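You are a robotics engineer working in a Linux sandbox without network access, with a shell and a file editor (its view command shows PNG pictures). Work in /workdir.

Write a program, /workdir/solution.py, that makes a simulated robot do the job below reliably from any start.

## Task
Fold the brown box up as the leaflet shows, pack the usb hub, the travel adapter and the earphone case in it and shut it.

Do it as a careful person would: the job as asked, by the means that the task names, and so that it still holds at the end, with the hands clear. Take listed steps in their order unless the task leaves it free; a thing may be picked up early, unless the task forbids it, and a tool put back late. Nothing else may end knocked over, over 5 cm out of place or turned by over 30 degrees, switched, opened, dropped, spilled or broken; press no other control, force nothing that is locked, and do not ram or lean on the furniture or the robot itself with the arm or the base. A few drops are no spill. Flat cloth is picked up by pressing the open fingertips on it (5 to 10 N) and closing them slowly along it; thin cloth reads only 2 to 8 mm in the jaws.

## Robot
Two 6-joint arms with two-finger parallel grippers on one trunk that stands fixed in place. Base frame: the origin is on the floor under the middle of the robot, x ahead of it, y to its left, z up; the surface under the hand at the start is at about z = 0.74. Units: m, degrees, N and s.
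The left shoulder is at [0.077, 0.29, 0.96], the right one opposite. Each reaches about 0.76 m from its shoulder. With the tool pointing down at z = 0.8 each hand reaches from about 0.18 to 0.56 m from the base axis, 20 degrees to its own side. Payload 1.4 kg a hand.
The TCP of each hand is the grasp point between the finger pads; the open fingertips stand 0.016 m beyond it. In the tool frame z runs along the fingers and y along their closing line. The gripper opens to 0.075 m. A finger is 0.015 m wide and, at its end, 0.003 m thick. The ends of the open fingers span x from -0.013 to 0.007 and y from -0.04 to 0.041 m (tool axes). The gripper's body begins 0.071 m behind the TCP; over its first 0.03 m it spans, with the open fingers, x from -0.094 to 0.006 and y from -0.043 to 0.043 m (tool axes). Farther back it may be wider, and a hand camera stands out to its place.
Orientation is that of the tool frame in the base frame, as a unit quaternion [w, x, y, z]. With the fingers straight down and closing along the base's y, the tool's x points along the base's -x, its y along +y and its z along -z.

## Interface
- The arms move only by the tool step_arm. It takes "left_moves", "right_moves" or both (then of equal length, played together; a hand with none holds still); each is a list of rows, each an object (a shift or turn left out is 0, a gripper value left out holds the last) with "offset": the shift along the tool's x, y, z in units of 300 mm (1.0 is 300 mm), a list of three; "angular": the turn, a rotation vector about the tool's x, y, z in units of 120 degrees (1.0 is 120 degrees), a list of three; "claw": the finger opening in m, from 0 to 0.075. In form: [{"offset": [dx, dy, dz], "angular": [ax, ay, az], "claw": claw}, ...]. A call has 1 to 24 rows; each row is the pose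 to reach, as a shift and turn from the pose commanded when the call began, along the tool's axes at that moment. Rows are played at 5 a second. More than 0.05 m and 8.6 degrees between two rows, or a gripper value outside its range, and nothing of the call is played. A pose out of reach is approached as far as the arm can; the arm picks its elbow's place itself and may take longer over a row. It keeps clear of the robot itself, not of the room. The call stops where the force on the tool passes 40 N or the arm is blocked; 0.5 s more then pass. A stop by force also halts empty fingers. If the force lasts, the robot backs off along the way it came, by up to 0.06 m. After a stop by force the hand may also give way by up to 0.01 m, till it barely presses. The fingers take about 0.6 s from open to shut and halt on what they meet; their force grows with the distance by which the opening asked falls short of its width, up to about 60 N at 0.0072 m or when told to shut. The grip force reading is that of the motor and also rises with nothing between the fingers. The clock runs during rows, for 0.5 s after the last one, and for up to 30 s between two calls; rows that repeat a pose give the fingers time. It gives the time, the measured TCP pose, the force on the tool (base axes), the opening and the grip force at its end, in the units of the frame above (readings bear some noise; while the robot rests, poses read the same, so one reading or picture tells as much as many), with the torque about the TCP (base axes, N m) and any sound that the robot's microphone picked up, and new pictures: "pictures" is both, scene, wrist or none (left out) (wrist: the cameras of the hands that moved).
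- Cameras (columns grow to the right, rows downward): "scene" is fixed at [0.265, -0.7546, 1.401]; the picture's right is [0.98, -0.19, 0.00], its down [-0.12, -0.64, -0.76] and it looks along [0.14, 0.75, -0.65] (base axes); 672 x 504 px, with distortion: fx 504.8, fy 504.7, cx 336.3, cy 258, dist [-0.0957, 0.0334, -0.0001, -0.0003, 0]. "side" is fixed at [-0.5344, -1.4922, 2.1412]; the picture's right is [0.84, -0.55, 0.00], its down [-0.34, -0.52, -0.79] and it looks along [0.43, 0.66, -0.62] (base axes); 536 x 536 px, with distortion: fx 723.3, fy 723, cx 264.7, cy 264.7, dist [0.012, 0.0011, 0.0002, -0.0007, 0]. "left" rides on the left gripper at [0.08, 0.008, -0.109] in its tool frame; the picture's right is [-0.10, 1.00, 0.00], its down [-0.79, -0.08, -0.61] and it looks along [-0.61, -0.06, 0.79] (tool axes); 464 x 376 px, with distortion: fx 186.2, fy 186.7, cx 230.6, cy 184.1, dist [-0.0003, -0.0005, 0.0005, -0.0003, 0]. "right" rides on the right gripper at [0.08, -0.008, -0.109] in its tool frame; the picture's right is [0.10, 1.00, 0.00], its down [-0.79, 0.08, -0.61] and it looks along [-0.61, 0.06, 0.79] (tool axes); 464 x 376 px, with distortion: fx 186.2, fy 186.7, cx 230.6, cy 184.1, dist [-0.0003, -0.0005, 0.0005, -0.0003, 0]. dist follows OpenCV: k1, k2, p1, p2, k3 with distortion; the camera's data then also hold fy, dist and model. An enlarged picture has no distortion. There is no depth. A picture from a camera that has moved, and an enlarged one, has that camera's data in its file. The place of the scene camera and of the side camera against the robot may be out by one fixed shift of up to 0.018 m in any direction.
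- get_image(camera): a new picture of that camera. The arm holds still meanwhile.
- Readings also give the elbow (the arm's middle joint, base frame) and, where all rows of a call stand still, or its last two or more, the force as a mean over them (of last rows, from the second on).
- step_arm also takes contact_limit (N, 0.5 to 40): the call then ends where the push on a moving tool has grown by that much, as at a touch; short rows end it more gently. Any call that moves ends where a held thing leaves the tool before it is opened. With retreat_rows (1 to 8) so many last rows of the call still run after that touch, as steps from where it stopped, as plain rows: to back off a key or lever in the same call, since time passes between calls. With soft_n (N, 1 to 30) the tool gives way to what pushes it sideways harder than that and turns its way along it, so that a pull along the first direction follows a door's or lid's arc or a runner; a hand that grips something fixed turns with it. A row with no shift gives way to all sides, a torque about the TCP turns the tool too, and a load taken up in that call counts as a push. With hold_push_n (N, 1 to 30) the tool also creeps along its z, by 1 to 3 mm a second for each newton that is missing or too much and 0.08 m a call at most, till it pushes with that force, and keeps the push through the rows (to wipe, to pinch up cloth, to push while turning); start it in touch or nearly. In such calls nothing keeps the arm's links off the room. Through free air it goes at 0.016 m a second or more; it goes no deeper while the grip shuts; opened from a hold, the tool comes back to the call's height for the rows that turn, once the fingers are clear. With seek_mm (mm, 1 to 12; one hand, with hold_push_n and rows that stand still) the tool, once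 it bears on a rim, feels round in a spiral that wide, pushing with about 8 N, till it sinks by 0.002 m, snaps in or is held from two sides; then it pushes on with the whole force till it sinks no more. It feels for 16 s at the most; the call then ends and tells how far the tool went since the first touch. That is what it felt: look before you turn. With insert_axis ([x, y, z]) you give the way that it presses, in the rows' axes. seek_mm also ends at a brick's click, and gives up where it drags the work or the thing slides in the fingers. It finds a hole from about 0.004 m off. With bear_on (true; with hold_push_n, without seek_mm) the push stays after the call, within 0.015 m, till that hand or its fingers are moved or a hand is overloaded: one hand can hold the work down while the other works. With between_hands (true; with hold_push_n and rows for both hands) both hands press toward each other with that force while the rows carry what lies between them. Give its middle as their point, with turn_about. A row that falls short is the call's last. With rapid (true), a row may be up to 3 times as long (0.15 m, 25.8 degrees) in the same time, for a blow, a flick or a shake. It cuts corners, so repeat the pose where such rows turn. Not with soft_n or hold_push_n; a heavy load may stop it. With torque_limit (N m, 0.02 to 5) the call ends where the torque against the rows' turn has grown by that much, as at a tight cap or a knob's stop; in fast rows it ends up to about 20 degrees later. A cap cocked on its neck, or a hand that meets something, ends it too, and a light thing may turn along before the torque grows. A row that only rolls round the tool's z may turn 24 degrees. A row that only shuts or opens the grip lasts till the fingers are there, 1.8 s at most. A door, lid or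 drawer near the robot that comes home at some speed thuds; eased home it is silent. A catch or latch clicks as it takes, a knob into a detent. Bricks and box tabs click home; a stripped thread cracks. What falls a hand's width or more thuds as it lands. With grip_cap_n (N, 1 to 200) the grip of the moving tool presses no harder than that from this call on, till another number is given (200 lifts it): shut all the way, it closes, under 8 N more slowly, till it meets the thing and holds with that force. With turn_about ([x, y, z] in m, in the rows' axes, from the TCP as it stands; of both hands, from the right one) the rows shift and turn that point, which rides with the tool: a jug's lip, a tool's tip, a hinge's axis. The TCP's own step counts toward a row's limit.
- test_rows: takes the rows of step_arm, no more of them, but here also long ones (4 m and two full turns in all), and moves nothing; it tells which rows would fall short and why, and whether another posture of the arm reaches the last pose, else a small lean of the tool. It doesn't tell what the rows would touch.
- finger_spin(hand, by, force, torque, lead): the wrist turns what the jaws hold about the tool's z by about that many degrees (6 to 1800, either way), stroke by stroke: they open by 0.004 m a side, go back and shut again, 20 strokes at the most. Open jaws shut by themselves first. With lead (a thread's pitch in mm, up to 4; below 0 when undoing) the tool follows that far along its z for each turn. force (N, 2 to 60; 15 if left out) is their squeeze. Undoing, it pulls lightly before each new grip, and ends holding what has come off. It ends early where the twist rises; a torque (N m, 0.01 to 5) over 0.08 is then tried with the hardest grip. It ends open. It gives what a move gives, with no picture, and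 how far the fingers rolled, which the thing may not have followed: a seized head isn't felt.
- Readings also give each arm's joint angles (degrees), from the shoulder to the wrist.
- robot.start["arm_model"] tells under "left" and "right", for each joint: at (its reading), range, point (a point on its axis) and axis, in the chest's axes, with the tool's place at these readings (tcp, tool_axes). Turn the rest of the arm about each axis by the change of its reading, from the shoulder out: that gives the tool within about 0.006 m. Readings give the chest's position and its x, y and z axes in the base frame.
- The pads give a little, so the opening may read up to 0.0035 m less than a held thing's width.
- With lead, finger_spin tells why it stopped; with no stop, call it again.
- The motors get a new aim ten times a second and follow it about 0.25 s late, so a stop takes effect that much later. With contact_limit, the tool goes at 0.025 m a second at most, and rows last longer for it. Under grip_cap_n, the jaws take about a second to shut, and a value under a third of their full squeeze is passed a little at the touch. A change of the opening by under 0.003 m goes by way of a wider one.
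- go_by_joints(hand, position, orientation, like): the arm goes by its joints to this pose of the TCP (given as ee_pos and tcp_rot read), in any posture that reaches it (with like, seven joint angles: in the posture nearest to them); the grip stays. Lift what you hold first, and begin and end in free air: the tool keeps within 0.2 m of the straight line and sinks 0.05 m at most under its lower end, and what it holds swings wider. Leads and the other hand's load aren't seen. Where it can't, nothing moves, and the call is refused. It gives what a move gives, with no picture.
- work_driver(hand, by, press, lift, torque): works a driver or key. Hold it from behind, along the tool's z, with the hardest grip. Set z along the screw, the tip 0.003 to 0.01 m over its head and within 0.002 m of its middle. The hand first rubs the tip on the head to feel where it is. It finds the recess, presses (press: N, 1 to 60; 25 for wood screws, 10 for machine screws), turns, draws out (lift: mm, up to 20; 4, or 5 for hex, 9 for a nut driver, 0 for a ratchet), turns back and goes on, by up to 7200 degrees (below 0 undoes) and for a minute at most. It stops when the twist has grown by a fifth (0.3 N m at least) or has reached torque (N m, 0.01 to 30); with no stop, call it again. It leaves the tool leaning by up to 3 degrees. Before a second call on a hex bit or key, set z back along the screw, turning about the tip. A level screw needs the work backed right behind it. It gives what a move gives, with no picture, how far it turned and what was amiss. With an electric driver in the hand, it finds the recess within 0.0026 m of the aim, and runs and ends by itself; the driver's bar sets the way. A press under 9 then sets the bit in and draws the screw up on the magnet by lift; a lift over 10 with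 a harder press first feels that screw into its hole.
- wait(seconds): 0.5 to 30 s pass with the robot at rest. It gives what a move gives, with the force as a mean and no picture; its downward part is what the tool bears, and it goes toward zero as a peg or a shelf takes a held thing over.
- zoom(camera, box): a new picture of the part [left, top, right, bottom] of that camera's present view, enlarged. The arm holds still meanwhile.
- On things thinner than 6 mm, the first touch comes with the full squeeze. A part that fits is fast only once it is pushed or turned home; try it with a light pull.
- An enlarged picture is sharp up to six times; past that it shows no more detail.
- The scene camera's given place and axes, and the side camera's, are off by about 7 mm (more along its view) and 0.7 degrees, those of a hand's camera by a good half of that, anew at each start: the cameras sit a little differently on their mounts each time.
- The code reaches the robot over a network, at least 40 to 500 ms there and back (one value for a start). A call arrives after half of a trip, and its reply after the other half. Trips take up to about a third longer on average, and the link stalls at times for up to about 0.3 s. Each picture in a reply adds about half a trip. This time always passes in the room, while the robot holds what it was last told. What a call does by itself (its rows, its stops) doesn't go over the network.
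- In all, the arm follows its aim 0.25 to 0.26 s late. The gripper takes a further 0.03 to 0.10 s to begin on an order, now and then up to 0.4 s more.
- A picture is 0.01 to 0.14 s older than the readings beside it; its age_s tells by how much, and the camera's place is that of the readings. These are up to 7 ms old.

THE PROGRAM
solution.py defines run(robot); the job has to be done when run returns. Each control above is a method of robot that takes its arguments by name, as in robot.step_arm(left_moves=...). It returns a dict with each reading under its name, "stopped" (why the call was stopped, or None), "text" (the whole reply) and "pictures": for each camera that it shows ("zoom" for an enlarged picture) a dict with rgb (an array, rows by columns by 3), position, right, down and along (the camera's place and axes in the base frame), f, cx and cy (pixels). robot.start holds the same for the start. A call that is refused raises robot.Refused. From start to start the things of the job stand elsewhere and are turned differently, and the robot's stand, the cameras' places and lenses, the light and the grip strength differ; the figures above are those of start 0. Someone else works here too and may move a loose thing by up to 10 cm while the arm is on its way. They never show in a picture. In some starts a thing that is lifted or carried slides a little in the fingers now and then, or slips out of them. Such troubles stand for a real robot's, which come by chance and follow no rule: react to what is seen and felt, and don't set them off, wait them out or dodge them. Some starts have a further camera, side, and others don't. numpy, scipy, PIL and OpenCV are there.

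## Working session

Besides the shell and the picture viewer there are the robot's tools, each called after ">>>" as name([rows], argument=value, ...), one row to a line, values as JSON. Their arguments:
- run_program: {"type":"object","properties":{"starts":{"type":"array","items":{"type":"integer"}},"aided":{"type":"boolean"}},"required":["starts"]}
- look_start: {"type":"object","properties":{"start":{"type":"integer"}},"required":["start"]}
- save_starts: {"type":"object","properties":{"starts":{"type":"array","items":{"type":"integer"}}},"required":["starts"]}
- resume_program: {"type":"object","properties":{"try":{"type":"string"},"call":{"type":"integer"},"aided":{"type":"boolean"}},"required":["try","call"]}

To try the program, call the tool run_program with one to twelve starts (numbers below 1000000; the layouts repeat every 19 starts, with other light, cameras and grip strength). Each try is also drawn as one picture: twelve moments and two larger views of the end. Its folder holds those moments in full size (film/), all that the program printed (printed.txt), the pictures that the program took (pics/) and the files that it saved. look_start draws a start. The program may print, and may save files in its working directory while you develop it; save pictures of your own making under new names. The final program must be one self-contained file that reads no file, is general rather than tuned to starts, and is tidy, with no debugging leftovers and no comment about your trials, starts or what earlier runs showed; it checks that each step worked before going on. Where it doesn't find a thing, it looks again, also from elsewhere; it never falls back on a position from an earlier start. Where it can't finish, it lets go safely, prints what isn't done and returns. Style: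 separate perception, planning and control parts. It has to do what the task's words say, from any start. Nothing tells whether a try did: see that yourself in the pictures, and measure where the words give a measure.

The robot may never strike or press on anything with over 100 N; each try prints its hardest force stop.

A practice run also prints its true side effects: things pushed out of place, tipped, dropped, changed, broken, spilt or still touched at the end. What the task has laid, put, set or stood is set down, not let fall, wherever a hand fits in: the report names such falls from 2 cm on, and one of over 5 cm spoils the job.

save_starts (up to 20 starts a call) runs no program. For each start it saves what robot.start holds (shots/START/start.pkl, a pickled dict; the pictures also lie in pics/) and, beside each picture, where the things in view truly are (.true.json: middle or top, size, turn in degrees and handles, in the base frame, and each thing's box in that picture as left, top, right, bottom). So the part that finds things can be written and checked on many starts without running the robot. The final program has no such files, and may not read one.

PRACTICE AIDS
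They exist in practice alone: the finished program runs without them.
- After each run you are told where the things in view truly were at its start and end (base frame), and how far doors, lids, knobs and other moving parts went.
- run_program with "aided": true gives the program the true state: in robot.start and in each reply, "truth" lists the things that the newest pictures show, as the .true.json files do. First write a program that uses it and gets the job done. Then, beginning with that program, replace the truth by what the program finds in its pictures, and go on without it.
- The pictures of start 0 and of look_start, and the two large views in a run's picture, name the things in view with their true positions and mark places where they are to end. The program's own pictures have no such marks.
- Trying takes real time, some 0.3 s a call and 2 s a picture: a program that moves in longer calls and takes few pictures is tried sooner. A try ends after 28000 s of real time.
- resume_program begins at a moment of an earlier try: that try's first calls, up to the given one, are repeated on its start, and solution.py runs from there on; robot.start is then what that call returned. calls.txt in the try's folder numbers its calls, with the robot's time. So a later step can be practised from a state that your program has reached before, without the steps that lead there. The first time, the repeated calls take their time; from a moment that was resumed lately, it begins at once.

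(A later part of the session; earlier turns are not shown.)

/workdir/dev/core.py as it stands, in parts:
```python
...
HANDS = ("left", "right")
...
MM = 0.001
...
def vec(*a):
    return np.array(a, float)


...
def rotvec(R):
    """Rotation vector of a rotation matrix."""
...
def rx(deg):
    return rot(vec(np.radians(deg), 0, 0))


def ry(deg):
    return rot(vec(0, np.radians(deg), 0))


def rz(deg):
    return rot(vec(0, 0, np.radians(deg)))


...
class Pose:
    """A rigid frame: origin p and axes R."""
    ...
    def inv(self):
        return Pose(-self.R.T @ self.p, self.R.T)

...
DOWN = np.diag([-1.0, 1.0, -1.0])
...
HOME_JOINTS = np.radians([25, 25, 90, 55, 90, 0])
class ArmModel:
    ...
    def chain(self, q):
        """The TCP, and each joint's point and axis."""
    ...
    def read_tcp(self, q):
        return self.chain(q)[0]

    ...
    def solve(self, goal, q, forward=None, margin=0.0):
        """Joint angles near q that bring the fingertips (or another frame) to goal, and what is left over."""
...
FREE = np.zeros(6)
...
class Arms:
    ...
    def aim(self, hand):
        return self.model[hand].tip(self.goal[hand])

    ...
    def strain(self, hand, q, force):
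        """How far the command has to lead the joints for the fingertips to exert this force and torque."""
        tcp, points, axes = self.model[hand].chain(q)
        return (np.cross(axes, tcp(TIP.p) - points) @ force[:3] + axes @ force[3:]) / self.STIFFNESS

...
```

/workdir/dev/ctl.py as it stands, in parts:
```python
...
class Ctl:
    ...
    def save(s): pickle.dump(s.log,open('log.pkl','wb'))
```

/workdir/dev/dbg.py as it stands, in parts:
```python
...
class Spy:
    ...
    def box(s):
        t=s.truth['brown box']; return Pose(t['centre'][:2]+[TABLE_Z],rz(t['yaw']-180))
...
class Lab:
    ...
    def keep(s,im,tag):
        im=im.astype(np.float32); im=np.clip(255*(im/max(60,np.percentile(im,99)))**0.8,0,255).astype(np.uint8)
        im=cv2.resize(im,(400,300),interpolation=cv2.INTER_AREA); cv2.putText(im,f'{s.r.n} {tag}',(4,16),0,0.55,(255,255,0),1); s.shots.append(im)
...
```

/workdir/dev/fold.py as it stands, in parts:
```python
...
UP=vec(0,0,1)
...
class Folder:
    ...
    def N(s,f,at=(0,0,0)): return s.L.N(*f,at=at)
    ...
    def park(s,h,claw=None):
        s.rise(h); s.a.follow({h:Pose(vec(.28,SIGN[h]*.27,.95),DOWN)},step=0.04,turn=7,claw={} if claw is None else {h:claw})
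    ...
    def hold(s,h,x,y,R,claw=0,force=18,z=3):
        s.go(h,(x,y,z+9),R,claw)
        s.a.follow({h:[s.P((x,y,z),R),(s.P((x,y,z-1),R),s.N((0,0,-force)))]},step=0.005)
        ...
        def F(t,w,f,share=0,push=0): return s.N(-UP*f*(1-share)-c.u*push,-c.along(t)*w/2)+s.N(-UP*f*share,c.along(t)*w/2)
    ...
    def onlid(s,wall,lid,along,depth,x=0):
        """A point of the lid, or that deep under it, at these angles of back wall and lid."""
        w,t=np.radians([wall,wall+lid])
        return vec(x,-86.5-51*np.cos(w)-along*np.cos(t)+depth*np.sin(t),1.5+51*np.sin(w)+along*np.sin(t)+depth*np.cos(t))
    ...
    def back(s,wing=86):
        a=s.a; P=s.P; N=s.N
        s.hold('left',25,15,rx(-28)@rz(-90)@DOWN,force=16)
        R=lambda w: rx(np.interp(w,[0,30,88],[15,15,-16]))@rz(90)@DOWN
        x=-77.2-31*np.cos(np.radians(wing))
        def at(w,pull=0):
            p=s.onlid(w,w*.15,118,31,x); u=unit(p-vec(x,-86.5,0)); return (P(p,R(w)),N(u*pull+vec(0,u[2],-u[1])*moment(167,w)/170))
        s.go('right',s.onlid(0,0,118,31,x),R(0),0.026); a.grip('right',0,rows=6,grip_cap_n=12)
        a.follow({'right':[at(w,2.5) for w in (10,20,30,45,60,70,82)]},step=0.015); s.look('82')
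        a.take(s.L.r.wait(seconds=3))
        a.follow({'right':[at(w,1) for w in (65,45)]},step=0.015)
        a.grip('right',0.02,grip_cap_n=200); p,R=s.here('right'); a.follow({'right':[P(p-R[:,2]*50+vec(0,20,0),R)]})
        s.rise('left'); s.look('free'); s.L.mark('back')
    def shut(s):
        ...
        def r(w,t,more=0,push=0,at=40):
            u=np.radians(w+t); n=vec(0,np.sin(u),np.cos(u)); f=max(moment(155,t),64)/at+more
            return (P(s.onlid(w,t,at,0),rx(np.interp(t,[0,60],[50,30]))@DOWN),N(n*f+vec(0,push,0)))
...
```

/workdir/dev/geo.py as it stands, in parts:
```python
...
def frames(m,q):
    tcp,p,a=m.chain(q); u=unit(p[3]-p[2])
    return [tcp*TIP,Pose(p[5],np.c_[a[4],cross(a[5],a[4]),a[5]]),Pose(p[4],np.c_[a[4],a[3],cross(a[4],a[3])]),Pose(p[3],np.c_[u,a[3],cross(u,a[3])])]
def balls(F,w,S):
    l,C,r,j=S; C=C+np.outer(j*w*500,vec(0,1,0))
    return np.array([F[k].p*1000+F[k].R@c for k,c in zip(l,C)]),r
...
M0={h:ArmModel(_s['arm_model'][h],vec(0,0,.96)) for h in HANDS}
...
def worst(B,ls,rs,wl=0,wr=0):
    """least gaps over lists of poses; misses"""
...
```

>>> resume_program(try="069_start0", call=509, aided=true)

```text
start 0: the program ran to its end; ended at 1190 s after 22 calls; force stops 0; side effects: kit box is still touched; kit box right dust is still touched; picture: runs/076_start0/film.png
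truly, at the start (base frame, m): brown box middle [0.357, -0.037, 0.741], turned 174.0 degrees; usb hub middle [0.577, 0.141, 0.749], turned -31.0 degrees; brown box inside top [0.357, -0.039, 0.743], turned 174.0 degrees; travel adapter middle [0.551, -0.027, 0.754], turned 99.0 degrees; earphone case middle [0.551, -0.166, 0.752], turned 84.0 degrees; brown box right front ear middle [0.262, 0.085, 0.741], turned to -0.0 degrees (shut 90.0, open 0.0); brown box back wall middle [0.346, -0.149, 0.741], turned to -0.0 degrees (shut 90.0, open 0.0); brown box inner wall middle [0.374, 0.131, 0.741], turned to -0.0 degrees (shut 90.0, open 0.0); brown box wall top middle [0.371, 0.103, 0.741], turned to -0.0 degrees (shut 90.0, open 0.0); brown box right back ear middle [0.239, -0.138, 0.741], turned to 0.0 degrees (shut 90.0, open 0.0); brown box front wall middle [0.368, 0.074, 0.741], turned to -0.0 degrees (shut 90.0, open 0.0); brown box lid middle [0.335, -0.256, 0.741], turned to 0.0 degrees (shut 90.0, open 0.0); brown box right lid wing middle [0.238, -0.249, 0.741], turned to 0.0 degrees (shut 90.0, open 0.0); brown box right side middle [0.25, -0.027, 0.741], turned to -0.0 degrees (shut 90.0, open 0.0); brown box left back ear middle [0.452, -0.159, 0.741], turned to 0.0 degrees (shut 90.0, open 0.0); brown box left lid wing middle [0.431, -0.269, 0.741], turned to 0.0 degrees (shut 90.0, open 0.0)
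truly, at the end (base frame, m): brown box middle [0.396, 0.052, 0.741], turned 174.0 degrees; usb hub middle [0.577, 0.141, 0.749], turned -31.0 degrees; brown box inside top [0.395, 0.05, 0.743], turned 174.0 degrees; travel adapter middle [0.551, -0.027, 0.754], turned 99.0 degrees; earphone case middle [0.554, -0.165, 0.752], turned 88.0 degrees; brown box right lid wing middle [0.297, -0.162, 0.761], turned to 89.6 degrees (shut 90.0, open 0.0); brown box inner wall middle [0.404, 0.131, 0.769], turned to 101.9 degrees (shut 90.0, open 0.0); brown box left side middle [0.477, 0.044, 0.767], turned to 88.6 degrees (shut 90.0, open 0.0); brown box left front ear middle [0.456, 0.13, 0.768], turned to 89.6 degrees (shut 90.0, open 0.0); brown box wall top middle [0.404, 0.135, 0.793], turned to 77.1 degrees (shut 90.0, open 0.0); brown box lid flap middle [0.365, -0.256, 0.76], turned to 64.4 degrees (shut 90.0, open 0.0); brown box lid middle [0.374, -0.166, 0.741], turned to -0.1 degrees (shut 90.0, open 0.0); brown box right side middle [0.314, 0.06, 0.767], turned to 89.5 degrees (shut 90.0, open 0.0); brown box left back ear middle [0.441, -0.035, 0.768], turned to 91.4 degrees (shut 90.0, open 0.0); brown box right back ear middle [0.335, -0.024, 0.767], turned to 92.7 degrees (shut 90.0, open 0.0); brown box back wall middle [0.384, -0.06, 0.741], turned to 0.1 degrees (shut 90.0, open 0.0)
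truly, parts that move: brown box right front ear turns from 90 (shut) to 0 (open) degrees: -0 at the start, -0 to 89.6 on the way, 89.6 at the end; brown box back wall turns from 90 (shut) to 0 (open) degrees: -0 at the start, -0.1 to 0.1 on the way, 0.1 at the end; brown box inner wall turns from 90 (shut) to 0 (open) degrees: -0 at the start, -0 to 101.9 on the way, 101.9 at the end; brown box wall top turns from 90 (shut) to 0 (open) degrees: -0 at the start, -0 to 77.1 on the way, 77.1 at the end; brown box right back ear turns from 90 (shut) to 0 (open) degrees: 0 at the start, 0 to 92.7 on the way, 92.7 at the end; brown box front wall turns from 90 (shut) to 0 (open) degrees: -0 at the start, -0 to -0 on the way, -0 at the end; brown box lid turns from 90 (shut) to 0 (open) degrees: 0 at the start, -0.1 to 0.1 on the way, -0.1 at the end; brown box right lid wing turns from 90 (shut) to 0 (open) degrees: 0 at the start, 0 to 89.6 on the way, 89.6 at the end
[510] start: l [  -2.6 -188.7   -0.7] e[-2.5  0.3 -2.7] F[-1  4 22] w0.0 r [  62.4 -261.6   93.1] e[ 2.4 -1.6  3.1] F[-1  1 -1] w44.5 box [0.396, 0.052, 0.742] -5 tilt 0 Rbe=93 Lbe=91 Rw=86 Lw=94 flap=29
90:92 r25 b0,0 | 108:113 r26 b-0,1 | 116:121 r26 b-1,1 | 
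[520] 116: r [  -1.5 -265.8   29.2] e[-1.5  1.7 -3.5] F[-4 -4  1] w44.9 box [0.396, 0.052, 0.742] -5 tilt 0 Rbe=93 Lbe=91 Rw=86 Lw=94 flap=114
[523] flap: box [0.396, 0.052, 0.742] -5 tilt 0 Rbe=93 Lbe=91 Rw=86 Lw=94 flap=64
most recent call last):
  File "/workdir/dev/dbg.py", line 72, in run
    try: f(robot,box)
         ~^^^^^^^^^^^
  File "/workdir/dev/exp.py", line 8, in run
    F.back(); L.B=L.r.box(); F.shut()
    ~~~~~~^^
  File "/workdir/dev/fold.py", line 232, in back
    a.follow({'right':[at(w,2.5) for w in (10,20,30,45,60,70,82)]},step=0.015); s.look('82')
    ~~~~~~~~^^^^^^^^^^^^^^^^^^^^^^^^^^^^^^^^^^^^^^^^^^^^^^^^^^^^^^^^^^^^^^^^^^
  File "/workdir/dev/core.py", line 325, in follow
    raise Trouble("a pose is out of the %s arm's reach (%d, %s, %s)" % (h, i, miss, np.degrees(q)))
core.Trouble: a pose is out of the right arm's reach (6, 0.012334415716958532, [ 55.2  45.   55.6  85.1  92.6 -31.9])
```

```bash
cd /workdir/dev; cat geo.py; cat > t.py <<'EOF'
from fold import *
d=pickle.load(open('/workdir/runs/069_start0/at_509.pkl','rb'))
m=d['model']['right']; F=Folder.__new__(Folder)
for bx,by in ((0.396,0.05),(0.396,0.0),(0.42,0.0)):
  B=Pose(vec(bx,by,0.74),rz(0))
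  for w in (60,82):
    for yaw in (90,):
     for side in (0,-8):
      o=''
      for lean in (5,0,-5,-10,-15,-20):
        p=F.onlid(w,w*.15,118,31,-79)
        q,miss=m.solve(B*Pose(p*MM,rx(lean)@ry(side)@rz(yaw)@DOWN),HOME_JOINTS,margin=0.05); o+=' %d:%.0f/%.0f'%(lean,miss*1000,np.degrees(q[3]))
      print(bx,by,w,side,p,o)
print(np.degrees(m.limits))
EOF
python3 t.py
```

```text
from core import *
import pickle
SP=np.array([(0,0,0,-5,7,1,1),(0,-10,0,-28,13,1,1),(0,-35,6,-50,14,1,1),(0,-65,8,-60,12,1,1),(0,-92,8,-63,10,1,1),(0,-5,10,-62,17,1,1),(0,-10,30,-88,20,1,0),(0,0,0,-120,32,0,0),(0,0,0,-160,32,0,0),(0,55,0,-125,8,0,0),(0,90,0,-130,17,0,0),(0,-45,0,-100,20,0,0),
 (1,0,0,0,33,0,0),(1,0,0,36,33,0,0),(2,0,0,0,45,0,0),(2,35,0,0,35,0,0),(3,0,0,0,45,0,0),(3,-60,0,0,35,0,0),(3,-120,0,0,35,0,0)],float)
_m=SP[:,5]>0
REAL=(np.r_[SP[:,0],SP[_m,0]].astype(int),np.r_[SP[:,1:4],SP[_m,1:4]*[1,-1,1]],np.r_[SP[:,4],SP[_m,4]],np.r_[SP[:,6],-SP[_m,6]])
*FIT,BODY=pickle.load(open('/workdir/dev/spheres.pkl','rb'))
def frames(m,q):
    tcp,p,a=m.chain(q); u=unit(p[3]-p[2])
    return [tcp*TIP,Pose(p[5],np.c_[a[4],cross(a[5],a[4]),a[5]]),Pose(p[4],np.c_[a[4],a[3],cross(a[4],a[3])]),Pose(p[3],np.c_[u,a[3],cross(u,a[3])])]
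def balls(F,w,S):
    l,C,r,j=S; C=C+np.outer(j*w*500,vec(0,1,0))
    return np.array([F[k].p*1000+F[k].R@c for k,c in zip(l,C)]),r
def clearance(M,q,w):
    """real gap, fitted gap, body gap left, right (mm)"""
    F={h:frames(M[h],q[h]) for h in HANDS}; o=[]
    for S in (REAL,FIT):
        (a,r),(b,_)=[balls(F[h],w[h],S) for h in HANDS]
        o.append((np.linalg.norm(a[:,None]-b[None],axis=-1)-r[:,None]-r[None]).min())
    for c in (a,b):
        dx=c[:,0]-BODY[0]; dz=np.maximum(BODY[1]-c[:,2],c[:,2]-BODY[2])
        o.append((np.where((dx>0)&(dz>0),np.hypot(dx,dz),np.maximum(dx,dz))-r).min())
    return np.array(o)
_s=pickle.load(open('/workdir/shots/0/start.pkl','rb'))
M0={h:ArmModel(_s['arm_model'][h],vec(0,0,.96)) for h in HANDS}
def check(B,l,r,wl=0,wr=0):
    q={};s=''
    for h,p in zip(HANDS,(l,r)):
        q[h],e=M0[h].solve(B*Pose(vec(*p[:3])*MM,p[3]),HOME_JOINTS,margin=0.05)
        s+=f"{h[0]} {np.degrees(q[h]).astype(int)}{' MISS %.0f'%(e*1000) if e>1e-3 else ''} "
    return s+str(clearance(M0,q,{'left':wl,'right':wr}).astype(int))
def worst(B,ls,rs,wl=0,wr=0):
    """least gaps over lists of poses; misses"""
    Q={};miss=0
    for h,ps in zip(HANDS,(ls,rs)):
        Q[h]=[]
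        for p in ps:
            q,e=M0[h].solve(B*Pose(vec(*p[:3])*MM,p[3]),HOME_JOINTS,margin=0.05); Q[h].append(q); miss=max(miss,e)
    n=max(len(ls),len(rs))
    c=np.min([clearance(M0,{h:Q[h][min(i,len(Q[h])-1)] for h in HANDS},{'left':wl,'right':wr}) for i in range(n)],0)
    return f"{c.astype(int)}{' MISS %.0f'%(miss*1000) if miss>1e-3 else ''}"
0.396 0.05 60 0 [ -79.  -125.3  166.9]  5:0/63 0:0/67 -5:0/71 -10:0/76 -15:0/80 -20:0/85
0.396 0.05 60 -8 [ -79.  -125.3  166.9]  5:0/55 0:0/59 -5:0/64 -10:0/68 -15:0/73 -20:0/78
0.396 0.05 82 0 [-79.  -53.8 167.3]  5:0/68 0:0/73 -5:0/80 -10:6/85 -15:58/85 -20:73/85
0.396 0.05 82 -8 [-79.  -53.8 167.3]  5:0/60 0:0/66 -5:0/72 -10:0/78 -15:0/85 -20:43/85
0.396 0.0 60 0 [ -79.  -125.3  166.9]  5:0/61 0:0/64 -5:0/68 -10:0/71 -15:0/75 -20:0/79
0.396 0.0 60 -8 [ -79.  -125.3  166.9]  5:0/54 0:0/57 -5:0/60 -10:0/64 -15:0/68 -20:0/72
0.396 0.0 82 0 [-79.  -53.8 167.3]  5:0/64 0:0/68 -5:0/73 -10:0/78 -15:0/83 -20:22/85
0.396 0.0 82 -8 [-79.  -53.8 167.3]  5:0/56 0:0/61 -5:0/66 -10:0/71 -15:0/76 -20:0/81
0.42 0.0 60 0 [ -79.  -125.3  166.9]  5:0/62 0:0/66 -5:0/69 -10:0/72 -15:0/76 -20:0/80
0.42 0.0 60 -8 [ -79.  -125.3  166.9]  5:0/54 0:0/57 -5:0/61 -10:0/64 -15:0/68 -20:0/72
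0.42 0.0 82 0 [-79.  -53.8 167.3]  5:0/66 0:0/70 -5:0/75 -10:0/80 -15:2/85 -20:39/85
0.42 0.0 82 -8 [-79.  -53.8 167.3]  5:0/57 0:0/62 -5:0/67 -10:0/72 -15:0/77 -20:0/83
[[-148.  173.]
 [ -88.  118.]
 [   2.  175.]
 [ -88.   88.]
 [   2.  178.]
 [-118.  118.]]
```

```bash
cd /workdir/dev; python3 - <<'EOF'
s=open('fold.py').read()
s=s.replace("[0,30,88],[15,15,-16]","[0,20,70],[12,12,-5]").replace("w*.15,118,31,x","w*.1,133,29,x-w/25").replace("onlid(0,0,118,31,x)","onlid(0,0,133,29,x)").replace("60,70,82)]","60,70,83)]")
open('fold.py','w').write(s)
EOF
sed -i "s/; L.B=L.r.box()\$/; L.B=L.r.box(); L.mark('flap')/" exp.py; cat exp.py
```

```text
from fold import *
@guarded
def run(robot,keep):
    L=Lab(robot,resume='/workdir/runs/069_start0/at_509.pkl'); keep.append(L); a=L.a; s=F=Folder(L); L.r.quiet=('Rfe','Lfe','fw','top','in','Rs','Ls')
    L.hand('right'); L.say('start')
    flap=Crease((0,-300.7,1.5),(0,-1,0),40.3,143)
    s.lift('right',flap,rx(10)@DOWN,116,wait=3); s.L.hand('right'); s.L.say('flap',[]); L.B=L.r.box(); L.mark('flap')
    F.back(); L.B=L.r.box(); F.shut()
```

>>> resume_program(try="069_start0", call=509, aided=true)

```text
start 0: the program ran to its end; ended at 1195 s after 24 calls; force stops 0; side effects: kit box is still touched; kit box right dust is still touched; picture: runs/077_start0/film.png
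truly, at the start (base frame, m): brown box middle [0.357, -0.037, 0.741], turned 174.0 degrees; usb hub middle [0.577, 0.141, 0.749], turned -31.0 degrees; brown box inside top [0.357, -0.039, 0.743], turned 174.0 degrees; travel adapter middle [0.551, -0.027, 0.754], turned 99.0 degrees; earphone case middle [0.551, -0.166, 0.752], turned 84.0 degrees; brown box right front ear middle [0.262, 0.085, 0.741], turned to -0.0 degrees (shut 90.0, open 0.0); brown box back wall middle [0.346, -0.149, 0.741], turned to -0.0 degrees (shut 90.0, open 0.0); brown box inner wall middle [0.374, 0.131, 0.741], turned to -0.0 degrees (shut 90.0, open 0.0); brown box wall top middle [0.371, 0.103, 0.741], turned to -0.0 degrees (shut 90.0, open 0.0); brown box right back ear middle [0.239, -0.138, 0.741], turned to 0.0 degrees (shut 90.0, open 0.0); brown box front wall middle [0.368, 0.074, 0.741], turned to -0.0 degrees (shut 90.0, open 0.0); brown box lid middle [0.335, -0.256, 0.741], turned to 0.0 degrees (shut 90.0, open 0.0); brown box right lid wing middle [0.238, -0.249, 0.741], turned to 0.0 degrees (shut 90.0, open 0.0); brown box right side middle [0.25, -0.027, 0.741], turned to -0.0 degrees (shut 90.0, open 0.0); brown box left back ear middle [0.452, -0.159, 0.741], turned to 0.0 degrees (shut 90.0, open 0.0); brown box left lid wing middle [0.431, -0.269, 0.741], turned to 0.0 degrees (shut 90.0, open 0.0)
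truly, at the end (base frame, m): brown box middle [0.396, 0.051, 0.741], turned 175.0 degrees; usb hub middle [0.577, 0.141, 0.749], turned -31.0 degrees; brown box inside top [0.396, 0.049, 0.743], turned 175.0 degrees; travel adapter middle [0.551, -0.027, 0.754], turned 99.0 degrees; earphone case middle [0.554, -0.165, 0.752], turned 88.0 degrees; brown box right lid wing middle [0.31, -0.038, 0.878], turned to 88.5 degrees (shut 90.0, open 0.0); brown box inner wall middle [0.403, 0.13, 0.769], turned to 101.9 degrees (shut 90.0, open 0.0); brown box left side middle [0.478, 0.043, 0.767], turned to 88.6 degrees (shut 90.0, open 0.0); brown box wall top middle [0.404, 0.134, 0.793], turned to 77.1 degrees (shut 90.0, open 0.0); brown box lid flap middle [0.385, -0.063, 0.963], turned to 64.4 degrees (shut 90.0, open 0.0); brown box lid middle [0.385, -0.063, 0.871], turned to 2.0 degrees (shut 90.0, open 0.0); brown box right side middle [0.315, 0.059, 0.767], turned to 89.5 degrees (shut 90.0, open 0.0); brown box left back ear middle [0.442, -0.036, 0.768], turned to 91.4 degrees (shut 90.0, open 0.0); brown box back wall middle [0.387, -0.041, 0.766], turned to 76.4 degrees (shut 90.0, open 0.0); brown box right back ear middle [0.335, -0.025, 0.767], turned to 92.7 degrees (shut 90.0, open 0.0); brown box left lid wing middle [0.462, -0.052, 0.878], turned to 93.7 degrees (shut 90.0, open 0.0)
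truly, parts that move: brown box right front ear turns from 90 (shut) to 0 (open) degrees: -0 at the start, -0 to 89.6 on the way, 89.6 at the end; brown box back wall turns from 90 (shut) to 0 (open) degrees: -0 at the start, -0.1 to 76.4 on the way, 76.4 at the end; brown box inner wall turns from 90 (shut) to 0 (open) degrees: -0 at the start, -0 to 101.9 on the way, 101.9 at the end; brown box wall top turns from 90 (shut) to 0 (open) degrees: -0 at the start, -0 to 77.1 on the way, 77.1 at the end; brown box right back ear turns from 90 (shut) to 0 (open) degrees: 0 at the start, 0 to 92.7 on the way, 92.7 at the end; brown box front wall turns from 90 (shut) to 0 (open) degrees: -0 at the start, -0 to -0 on the way, -0 at the end; brown box lid turns from 90 (shut) to 0 (open) degrees: 0 at the start, -0.1 to 2 on the way, 2 at the end; brown box right lid wing turns from 90 (shut) to 0 (open) degrees: 0 at the start, 0 to 89.8 on the way, 88.5 at the end
[510] start: l [  -2.6 -188.7   -0.7] e[-2.5  0.3 -2.7] F[-1  4 22] w0.0 r [  62.4 -261.6   93.1] e[ 2.4 -1.6  3.1] F[-1  1 -1] w44.5 box [0.396, 0.052, 0.742] -5 tilt 0 Rbe=93 Lbe=91 Rw=86 Lw=94 flap=29
90:92 r25 b0,0 | 108:113 r26 b-0,1 | 116:121 r26 b-1,1 | 
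[520] 116: r [  -1.5 -265.8   29.2] e[-1.5  1.7 -3.5] F[-4 -4  0] w44.9 box [0.396, 0.052, 0.742] -5 tilt 0 Rbe=93 Lbe=91 Rw=86 Lw=94 flap=114
[523] flap: box [0.396, 0.052, 0.742] -5 tilt 0 Rbe=93 Lbe=91 Rw=86 Lw=94 flap=64
MARK flap 523
  MSG 532 right hand out of reach, approached as far as the arm can: row 23 (row 23: the arm would meet the other arm; short by 0.023 m and 3.0 degrees)
^^^^^^^^^
  File "/workdir/dev/core.py", line 293, in send
    self.anchor()
    ~~~~~~~~~~~^^
  File "/workdir/dev/core.py", line 242, in anchor
    reply = self.take(self.robot.go_by_joints(hand=h, position=tcp.p.tolist(), orientation=to_quat(tcp.R)))
                      ~~~~~~~~~~~~~~~~~~~~~~~^^^^^^^^^^^^^^^^^^^^^^^^^^^^^^^^^^^^^^^^^^^^^^^^^^^^^^^^^^^^^
  File "/workdir/dev/dbg.py", line 18, in f
    r=getattr(s._r,k)(**a); s.n+=1; s.note(r); return r
    return self._answer()
           ~~~~~~~~~~~~^^
Refused: it found no way there; nothing moved
```

```bash
cd /workdir/dev; cat > t.py <<'EOF'
from fold import *
from geo import *
F=Folder.__new__(Folder)
for bx,by,yaw in ((0.396,0.05,-5),(0.396,0.0,0)):
  B=Pose(vec(bx,by,0.74),rz(yaw))
  for lean in (-5,3):
    rs=[(*F.onlid(w,w*.1,133,29,-82),rx(lean)@rz(90)@DOWN) for w in (70,83)]
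    for nm,l in dict(old=(25,15,2,rx(-28)@rz(-90)@DOWN),a=(25,15,2,rx(-40)@rz(-90)@DOWN),b=(45,15,2,rx(-40)@rz(-90)@DOWN),c=(45,15,2,ry(10)@rx(-40)@rz(-90)@DOWN),d=(30,25,2,ry(20)@rx(-35)@rz(-90)@DOWN),e=(81,-20,52,rx(-50)@rz(-90)@DOWN),f=(-81,-20,52,rx(-55)@DOWN),g=(-81,0,52,rx(-55)@rz(-90)@DOWN)).items():
        print(bx,by,lean,nm,worst(B,[l],rs))
EOF
python3 t.py
```

```text
0.396 0.05 -5 old [ -2 -23 180 110]
0.396 0.05 -5 a [ 24   7 182 110]
0.396 0.05 -5 b [ 24  14 202 110]
0.396 0.05 -5 c [ 33  25 216 110]
0.396 0.05 -5 d [ 43  24 220 110]
0.396 0.05 -5 e [ 19  13 236 110]
0.396 0.05 -5 f [ 46  30  29 110]
0.396 0.05 -5 g [ 30  20  77 110]
0.396 0.05 3 old [ 25  -5 180 107]
0.396 0.05 3 a [ 52  21 182 107]
0.396 0.05 3 b [ 53  32 202 107]
0.396 0.05 3 c [ 59  53 216 107]
0.396 0.05 3 d [ 68  52 220 107]
0.396 0.05 3 e [ 47  34 236 107]
0.396 0.05 3 f [ 57  55  29 107]
0.396 0.05 3 g [ 43  44  77 107]
0.396 0.0 -5 old [ 21 -12 176 120]
0.396 0.0 -5 a [ 51  16 175 120]
0.396 0.0 -5 b [ 52  26 193 120]
0.396 0.0 -5 c [ 54  38 211 120]
0.396 0.0 -5 d [ 58  49 214 120]
0.396 0.0 -5 e [ 48  22 232 120]
0.396 0.0 -5 f [ 61  49  21 120]
0.396 0.0 -5 g [ 20  29  70 120]
0.396 0.0 3 old [ 38  -2 176 117]
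0.396 0.0 3 a [ 58  28 175 117]
0.396 0.0 3 b [ 71  36 193 117]
0.396 0.0 3 c [ 82  59 211 117]
0.396 0.0 3 d [ 84  70 214 117]
0.396 0.0 3 e [ 76  48 232 117]
0.396 0.0 3 f [ 72  69  21 117]
0.396 0.0 3 g [ 31  44  70 117]
```

```bash
cd /workdir/dev; python3 - <<'EOF'
s=open('fold.py').read()
s=s.replace("[0,20,70],[12,12,-5]","[0,20,70],[12,12,-1]").replace("s.hold('left',25,15,rx(-28)@rz(-90)@DOWN,force=16)","s.hold('left',40,12,ry(10)@rx(-40)@rz(-90)@DOWN,force=16)")
open('fold.py','w').write(s)
EOF
cat > exp.py <<'EOF'
from fold import *
@guarded
def run(robot,keep):
    L=Lab(robot,resume='/workdir/runs/077_start0/at_523.pkl'); keep.append(L); a=L.a; s=F=Folder(L); L.r.quiet=('Rfe','Lfe','fw','top','in','Rs','Ls')
    F.back(); L.B=L.r.box(); F.shut()
EOF
```

```text
(no output)
```

>>> resume_program(try="077_start0", call=523, aided=true)

```text
start 0: the program ran to its end; ended at 1196 s after 11 calls; force stops 0; side effects: kit box is still touched; kit box right dust is still touched; picture: runs/078_start0/film.png
truly, at the start (base frame, m): brown box middle [0.357, -0.037, 0.741], turned 174.0 degrees; usb hub middle [0.577, 0.141, 0.749], turned -31.0 degrees; brown box inside top [0.357, -0.039, 0.743], turned 174.0 degrees; travel adapter middle [0.551, -0.027, 0.754], turned 99.0 degrees; earphone case middle [0.551, -0.166, 0.752], turned 84.0 degrees; brown box right front ear middle [0.262, 0.085, 0.741], turned to -0.0 degrees (shut 90.0, open 0.0); brown box back wall middle [0.346, -0.149, 0.741], turned to -0.0 degrees (shut 90.0, open 0.0); brown box inner wall middle [0.374, 0.131, 0.741], turned to -0.0 degrees (shut 90.0, open 0.0); brown box wall top middle [0.371, 0.103, 0.741], turned to -0.0 degrees (shut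 90.0, open 0.0); brown box right back ear middle [0.239, -0.138, 0.741], turned to 0.0 degrees (shut 90.0, open 0.0); brown box front wall middle [0.368, 0.074, 0.741], turned to -0.0 degrees (shut 90.0, open 0.0); brown box lid middle [0.335, -0.256, 0.741], turned to 0.0 degrees (shut 90.0, open 0.0); brown box right lid wing middle [0.238, -0.249, 0.741], turned to 0.0 degrees (shut 90.0, open 0.0); brown box right side middle [0.25, -0.027, 0.741], turned to -0.0 degrees (shut 90.0, open 0.0); brown box left back ear middle [0.452, -0.159, 0.741], turned to 0.0 degrees (shut 90.0, open 0.0); brown box left lid wing middle [0.431, -0.269, 0.741], turned to 0.0 degrees (shut 90.0, open 0.0)
truly, at the end (base frame, m): brown box middle [0.395, 0.052, 0.743], turned 174.0 degrees; usb hub middle [0.577, 0.141, 0.749], turned -31.0 degrees; brown box inside top [0.395, 0.051, 0.744], turned 174.0 degrees; travel adapter middle [0.551, -0.027, 0.754], turned 99.0 degrees; earphone case middle [0.554, -0.165, 0.752], turned 88.0 degrees; brown box left side middle [0.477, 0.043, 0.767], turned to 88.6 degrees (shut 90.0, open 0.0); brown box right lid wing middle [0.308, -0.037, 0.88], turned to 88.3 degrees (shut 90.0, open 0.0); brown box inner wall middle [0.404, 0.132, 0.77], turned to 101.9 degrees (shut 90.0, open 0.0); brown box wall top middle [0.405, 0.136, 0.794], turned to 77.0 degrees (shut 90.0, open 0.0); brown box lid flap middle [0.384, -0.066, 0.965], turned to 63.7 degrees (shut 90.0, open 0.0); brown box lid middle [0.383, -0.064, 0.872], turned to 2.4 degrees (shut 90.0, open 0.0); brown box left back ear middle [0.439, -0.035, 0.769], turned to 91.4 degrees (shut 90.0, open 0.0); brown box back wall middle [0.385, -0.04, 0.768], turned to 74.9 degrees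 (shut 90.0, open 0.0); brown box right side middle [0.314, 0.062, 0.769], turned to 89.5 degrees (shut 90.0, open 0.0); brown box right back ear middle [0.333, -0.023, 0.769], turned to 92.7 degrees (shut 90.0, open 0.0); brown box left lid wing middle [0.46, -0.054, 0.879], turned to 93.7 degrees (shut 90.0, open 0.0)
truly, parts that move: brown box right front ear turns from 90 (shut) to 0 (open) degrees: -0 at the start, -0 to 89.6 on the way, 89.6 at the end; brown box back wall turns from 90 (shut) to 0 (open) degrees: -0 at the start, -0.1 to 76.7 on the way, 74.9 at the end; brown box inner wall turns from 90 (shut) to 0 (open) degrees: -0 at the start, -0 to 101.9 on the way, 101.9 at the end; brown box wall top turns from 90 (shut) to 0 (open) degrees: -0 at the start, -0 to 77.1 on the way, 77 at the end; brown box right back ear turns from 90 (shut) to 0 (open) degrees: 0 at the start, 0 to 92.7 on the way, 92.7 at the end; brown box front wall turns from 90 (shut) to 0 (open) degrees: -0 at the start, -0 to -0 on the way, -0 at the end; brown box lid turns from 90 (shut) to 0 (open) degrees: 0 at the start, -0.1 to 2.4 on the way, 2.4 at the end; brown box right lid wing turns from 90 (shut) to 0 (open) degrees: 0 at the start, 0 to 89.6 on the way, 88.3 at the end
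  MSG 532 right hand out of reach, approached as far as the arm can: row 23 (row 23: the arm would meet the other arm; short by 0.017 m and 0.0 degrees)
^^^^^^^^^^^^^
  File "/workdir/dev/core.py", line 328, in follow
    self.play({h: p[1:] for h, p in paths.items()}, forces, **options)
    ~~~~~~~~~^^^^^^^^^^^^^^^^^^^^^^^^^^^^^^^^^^^^^^^^^^^^^^^^^^^^^^^^^
  File "/workdir/dev/core.py", line 303, in play
    self.send([{h: c[min(i, len(c) - 1)] for h, c in todo.items()}
    ~~~~~~~~~^^^^^^^^^^^^^^^^^^^^^^^^^^^^^^^^^^^^^^^^^^^^^^^^^^^^^
               for i in range(max(map(len, todo.values())) + rest)], **options)
               ^^^^^^^^^^^^^^^^^^^^^^^^^^^^^^^^^^^^^^^^^^^^^^^^^^^^^^^^^^^^^^^^
  File "/workdir/dev/core.py", line 295, in send
    raise Trouble(reply["stopped"] or "a pose is out of reach")
core.Trouble: a pose is out of reach
```

```bash
cd /workdir; tail -4 runs/078_start0/calls.txt | cut -c1-300; ls runs/078_start0/film; python3 - <<'EOF'
from PIL import Image
im=Image.open('/workdir/runs/078_start0/film.png'); print(im.size)
w,h=im.size; im.crop((0,int(h*0.55),w,h)).resize((1200,int(h*0.45*1200/w))).save('/workdir/pics/a.png')
EOF
```

```text
531 1188.9 s step_arm
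532 1194.2 s step_arm
533 1195.1 s go_by_joints
534 1196.0 s go_by_joints
00_1141s.png
01_1141s.png
02_1141s.png
03_1141s.png
04_1141s.png
05_1141s.png
06_1196s.png
07_1196s.png
08_1196s.png
09_1196s.png
10_1196s.png
11_1196s.png
(1280, 1000)
```

View /workdir/pics/a.png

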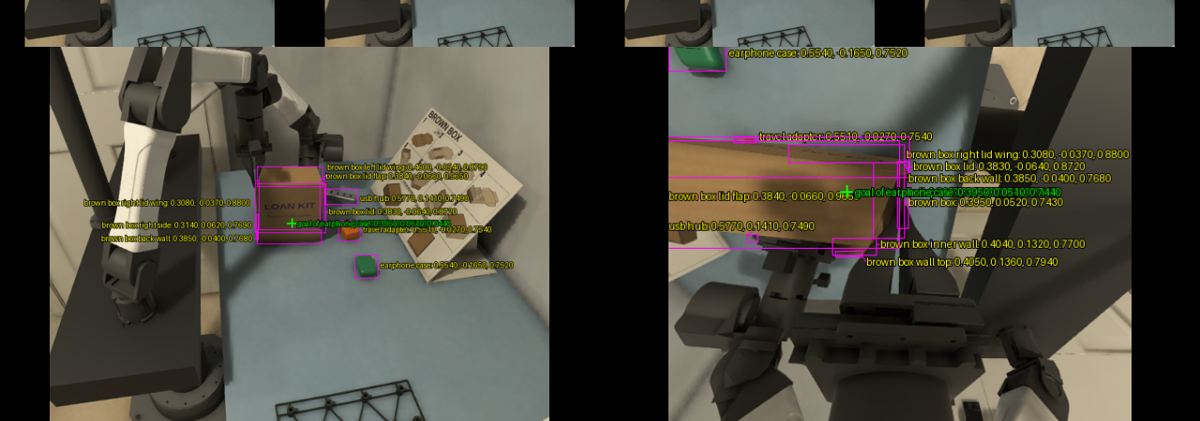

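```bash
cd /workdir/dev; cat > t.py <<'EOF'
from fold import *
from geo import *
F=Folder.__new__(Folder)
B=Pose(vec(.396,.051,0.74),rz(-5))
print(np.c_[FIT[0],FIT[1],FIT[2],FIT[3]].round(0))
def show(l,r):
    q={}
    for h,p in zip(HANDS,(l,r)):
        q[h],e=M0[h].solve(B*Pose(vec(*p[:3])*MM,p[3]),HOME_JOINTS,margin=0.05)
        t,P,A=M0[h].chain(q[h]); print(h,np.degrees(q[h]).astype(int),(B.inv()(P)*1000).astype(int).tolist())
    Fr={h:frames(M0[h],q[h]) for h in HANDS}
    (a,r),(b,_)=[balls(Fr[h],0,FIT) for h in HANDS]
    D=np.linalg.norm(a[:,None]-b[None],axis=-1)-r[:,None]-r[None]; i,j=np.unravel_index(D.argmin(),D.shape); print(D.min(),i,j,B.inv()(a[i]/1000)*1000,B.inv()(b[j]/1000)*1000)
show((40,12,2,ry(10)@rx(-40)@rz(-90)@DOWN),(*F.onlid(78,7.8,133,29,-82),rx(-1)@rz(90)@DOWN))
show((25,15,2,rx(-28)@rz(-90)@DOWN),(*F.onlid(76,7.6,133,29,-82),rx(-5)@rz(90)@DOWN))
show((25,15,2,rx(-28)@rz(-90)@DOWN),(*F.onlid(80,20,130,30,-79),rx(20)@rz(90)@DOWN))
EOF
python3 t.py
```

```text
[[   0.   46.  -36.    9.  -11.    1.]
 [   0.  -13.    1.  -25.   -2.    1.]
 [   0.  -46.   53.  -58.  -11.    1.]
 [   0. -116.   53.  -68.  -15.    1.]
 [   0.   26.   27.  -63.  -13.    1.]
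 [   0.  -14.   75.  -91.  -15.    0.]
 [   0.  -12.   -1. -105.   18.    0.]
 [   0.   -8.   -4. -163.   13.    0.]
 [   0.   75.    5. -140.   -5.    0.]
 [   0.  116.   -1. -126.   -7.    0.]
 [   0.  -65.   -4. -130.   26.    0.]
 [   1.   -8.  -13.    7.   24.    0.]
 [   1.   14.   20.    4.   22.    0.]
 [   2.  -29.  -23.   13.   25.    0.]
 [   2.   -0.    3.    2.   47.    0.]
 [   3.   -5.    1.   -6.   59.    0.]
 [   3.  -42.    1.   28.   53.    0.]
 [   3. -121.   -2.    1.   33.    0.]
 [   3. -180.   -0.   -0.   35.    0.]
 [   0.   46.   36.    9.  -11.   -1.]
 [   0.  -13.   -1.  -25.   -2.   -1.]
 [   0.  -46.  -53.  -58.  -11.   -1.]
 [   0. -116.  -53.  -68.  -15.   -1.]
 [   0.   26.  -27.  -63.  -13.   -1.]
 [   0.  -14.  -75.  -91.  -15.   -0.]]
left [ 21  52  85  38  49 -68] [[-356, 218, 179], [-337, 213, 219], [-136, 155, 381], [64, 96, 241], [106, 84, 170], [64, 72, 140]]
right [ 52  32  71  76  90 -32] [[-304, -378, 179], [-293, -362, 219], [-217, -242, 442], [-81, -29, 441], [-60, 2, 366], [-82, -31, 332]]
53.042871014310734 16 13 [ 45.9 102.8 287.5] [-25.6  14.8 353.8]
left [ 27  43  99  26  64 -64] [[-356, 218, 179], [-337, 211, 219], [-171, 142, 412], [11, 67, 256], [60, 46, 191], [24, 45, 152]]
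right [ 52  34  68  80  92 -32] [[-304, -378, 179], [-293, -361, 219], [-213, -234, 436], [-79, -20, 437], [-61, 8, 361], [-82, -28, 328]]
-5.835440786571315 16 13 [ -2.8  73.8 303.8] [-26.4  20.1 346.2]
left [ 27  43  99  26  64 -64] [[-356, 218, 179], [-337, 211, 219], [-171, 142, 412], [11, 67, 256], [60, 46, 191], [24, 45, 152]]
right [ 49  21  90  51  78 -33] [[-304, -378, 179], [-292, -362, 219], [-236, -284, 465], [-91, -81, 431], [-57, -33, 372], [-79, -52, 327]]
4.281077850433956 15 22 [  4.3  71.2 254.2] [-25.8  42.  278.4]
```

```bash
cd /workdir/dev; cat >> dbg.py <<'EOF'
def probe(L,pairs):
    """pairs of (pose, wrench) for left and right; what test_rows says"""
    a=L.a; moves={}
    for i,h in enumerate(HANDS):
        m=a.model[h]; back=m.read_tcp(a.command[h]).inv(); q=a.goal[h]; rows=[]
        for pr in pairs:
            p,f=pr[i] if isinstance(pr[i],tuple) else (pr[i],FREE)
            q,miss=m.solve(p,q,margin=0.05); s=back*m.read_tcp(q+a.strain(h,q,f))
            rows.append({"offset":(s.p/0.3).tolist(),"angular":(np.degrees(rotvec(s.R))/120).tolist()})
        moves[h+'_moves']=rows
    return L.r._r.test_rows(**moves)['text']
EOF
cat > exp.py <<'EOF'
from fold import *
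@guarded
def run(robot,keep):
    L=Lab(robot,resume='/workdir/runs/077_start0/at_523.pkl'); keep.append(L); a=L.a; s=F=Folder(L); L.r.quiet=('Rfe','Lfe','fw','top','in','Rs','Ls')
    s.park('left')
    for nm,l in dict(old=(25,15,2,rx(-28)@rz(-90)@DOWN),c=(40,12,2,ry(10)@rx(-40)@rz(-90)@DOWN),c2=(0,10,2,rx(-45)@rz(-90)@DOWN),c3=(-40,10,2,rx(-45)@rz(-90)@DOWN),clamp=(-81,45,33,rx(-45)@rz(-90)@DOWN),top=(-81,30,52,rx(-57)@DOWN),far=(81,20,52,rx(-57)@DOWN),front=(0,83,52,rx(-57)@DOWN)).items():
      for lean in (0,):
        lp=(s.P(l[:3],l[3]),s.N((0,0,-14)))
        t=probe(L,[(s.P(vec(*l[:3])+UP*60,l[3]),a.aim('right')),(lp,a.aim('right'))]+[(lp,s.P(s.onlid(w,w*.1,133,29,-82),rx(lean)@rz(90)@DOWN)) for w in (40,60,65,70,75,80,85,90)])
        print(nm,lean,t[:420].replace('\n',' '))
EOF
```

```text
(no output)
```

>>> resume_program(try="077_start0", call=523, aided=true)

```text
start 0: the program ran to its end; ended at 1176 s after 10 calls; force stops 0; side effects: none; picture: runs/079_start0/film.png
truly, at the start (base frame, m): brown box middle [0.357, -0.037, 0.741], turned 174.0 degrees; usb hub middle [0.577, 0.141, 0.749], turned -31.0 degrees; brown box inside top [0.357, -0.039, 0.743], turned 174.0 degrees; travel adapter middle [0.551, -0.027, 0.754], turned 99.0 degrees; earphone case middle [0.551, -0.166, 0.752], turned 84.0 degrees; brown box right front ear middle [0.262, 0.085, 0.741], turned to -0.0 degrees (shut 90.0, open 0.0); brown box back wall middle [0.346, -0.149, 0.741], turned to -0.0 degrees (shut 90.0, open 0.0); brown box inner wall middle [0.374, 0.131, 0.741], turned to -0.0 degrees (shut 90.0, open 0.0); brown box wall top middle [0.371, 0.103, 0.741], turned to -0.0 degrees (shut 90.0, open 0.0); brown box right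 back ear middle [0.239, -0.138, 0.741], turned to 0.0 degrees (shut 90.0, open 0.0); brown box front wall middle [0.368, 0.074, 0.741], turned to -0.0 degrees (shut 90.0, open 0.0); brown box lid middle [0.335, -0.256, 0.741], turned to 0.0 degrees (shut 90.0, open 0.0); brown box right lid wing middle [0.238, -0.249, 0.741], turned to 0.0 degrees (shut 90.0, open 0.0); brown box right side middle [0.25, -0.027, 0.741], turned to -0.0 degrees (shut 90.0, open 0.0); brown box left back ear middle [0.452, -0.159, 0.741], turned to 0.0 degrees (shut 90.0, open 0.0); brown box left lid wing middle [0.431, -0.269, 0.741], turned to 0.0 degrees (shut 90.0, open 0.0)
truly, at the end (base frame, m): brown box middle [0.396, 0.052, 0.742], turned 175.0 degrees; usb hub middle [0.577, 0.141, 0.749], turned -31.0 degrees; brown box inside top [0.396, 0.05, 0.743], turned 175.0 degrees; travel adapter middle [0.551, -0.027, 0.754], turned 99.0 degrees; earphone case middle [0.554, -0.165, 0.752], turned 88.0 degrees; brown box lid flap middle [0.367, -0.256, 0.76], turned to 64.5 degrees (shut 90.0, open 0.0); brown box lid middle [0.375, -0.166, 0.741], turned to 0.0 degrees (shut 90.0, open 0.0); brown box left lid wing middle [0.45, -0.177, 0.761], turned to 93.8 degrees (shut 90.0, open 0.0); brown box right lid wing middle [0.297, -0.162, 0.761], turned to 86.1 degrees (shut 90.0, open 0.0); brown box back wall middle [0.385, -0.06, 0.742], turned to -0.0 degrees (shut 90.0, open 0.0); brown box left back ear middle [0.442, -0.035, 0.768], turned to 91.4 degrees (shut 90.0, open 0.0); brown box right back ear middle [0.335, -0.025, 0.767], turned to 92.7 degrees (shut 90.0, open 0.0); brown box right front ear middle [0.352, 0.14, 0.767], turned to 89.6 degrees (shut 90.0,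 open 0.0); brown box wall top middle [0.404, 0.135, 0.793], turned to 77.1 degrees (shut 90.0, open 0.0); brown box inner wall middle [0.403, 0.131, 0.769], turned to 101.9 degrees (shut 90.0, open 0.0); brown box right side middle [0.315, 0.06, 0.767], turned to 89.5 degrees (shut 90.0, open 0.0)
truly, parts that move: brown box right front ear turns from 90 (shut) to 0 (open) degrees: -0 at the start, -0 to 89.6 on the way, 89.6 at the end; brown box back wall turns from 90 (shut) to 0 (open) degrees: -0 at the start, -0.1 to -0 on the way, -0 at the end; brown box inner wall turns from 90 (shut) to 0 (open) degrees: -0 at the start, -0 to 101.9 on the way, 101.9 at the end; brown box wall top turns from 90 (shut) to 0 (open) degrees: -0 at the start, -0 to 77.1 on the way, 77.1 at the end; brown box right back ear turns from 90 (shut) to 0 (open) degrees: 0 at the start, 0 to 92.7 on the way, 92.7 at the end; brown box front wall turns from 90 (shut) to 0 (open) degrees: -0 at the start, -0 to -0 on the way, -0 at the end; brown box lid turns from 90 (shut) to 0 (open) degrees: 0 at the start, 0 to 0.1 on the way, 0 at the end; brown box right lid wing turns from 90 (shut) to 0 (open) degrees: 0 at the start, 0 to 86.1 on the way, 86.1 at the end
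old 0 right hand would fall short: row 9, 10 (row 9: the arm would meet the other arm; short by 0.013 m and 0.0 degrees; another posture of the arm reaches the last pose)
c 0 right hand would fall short: row 8, 9, 10 (row 8: the arm would meet the other arm; short by 0.004 m and 0.0 degrees; another posture of the arm reaches the last pose)
c2 0 every row is in reach
c3 0 every row is in reach
clamp 0 every row is in reach
top 0 every row is in reach
far 0 every row is in reach
front 0 every row is in reach
```

```bash
cd /workdir/dev; python3 - <<'EOF'
s=open('fold.py').read()
s=s.replace("s.hold('left',40,12,ry(10)@rx(-40)@rz(-90)@DOWN,force=16)","s.hold('left',-20,5,rx(-43)@rz(-90)@DOWN,force=14)")
open('fold.py','w').write(s)
EOF
cat > exp.py <<'EOF'
from fold import *
@guarded
def run(robot,keep):
    L=Lab(robot,resume='/workdir/runs/077_start0/at_523.pkl'); keep.append(L); a=L.a; s=F=Folder(L); L.r.quiet=('Rfe','Lfe','fw','top','in','Rs','Ls')
    F.back(); L.B=L.r.box(); F.shut()
EOF
```

```text
(no output)
```

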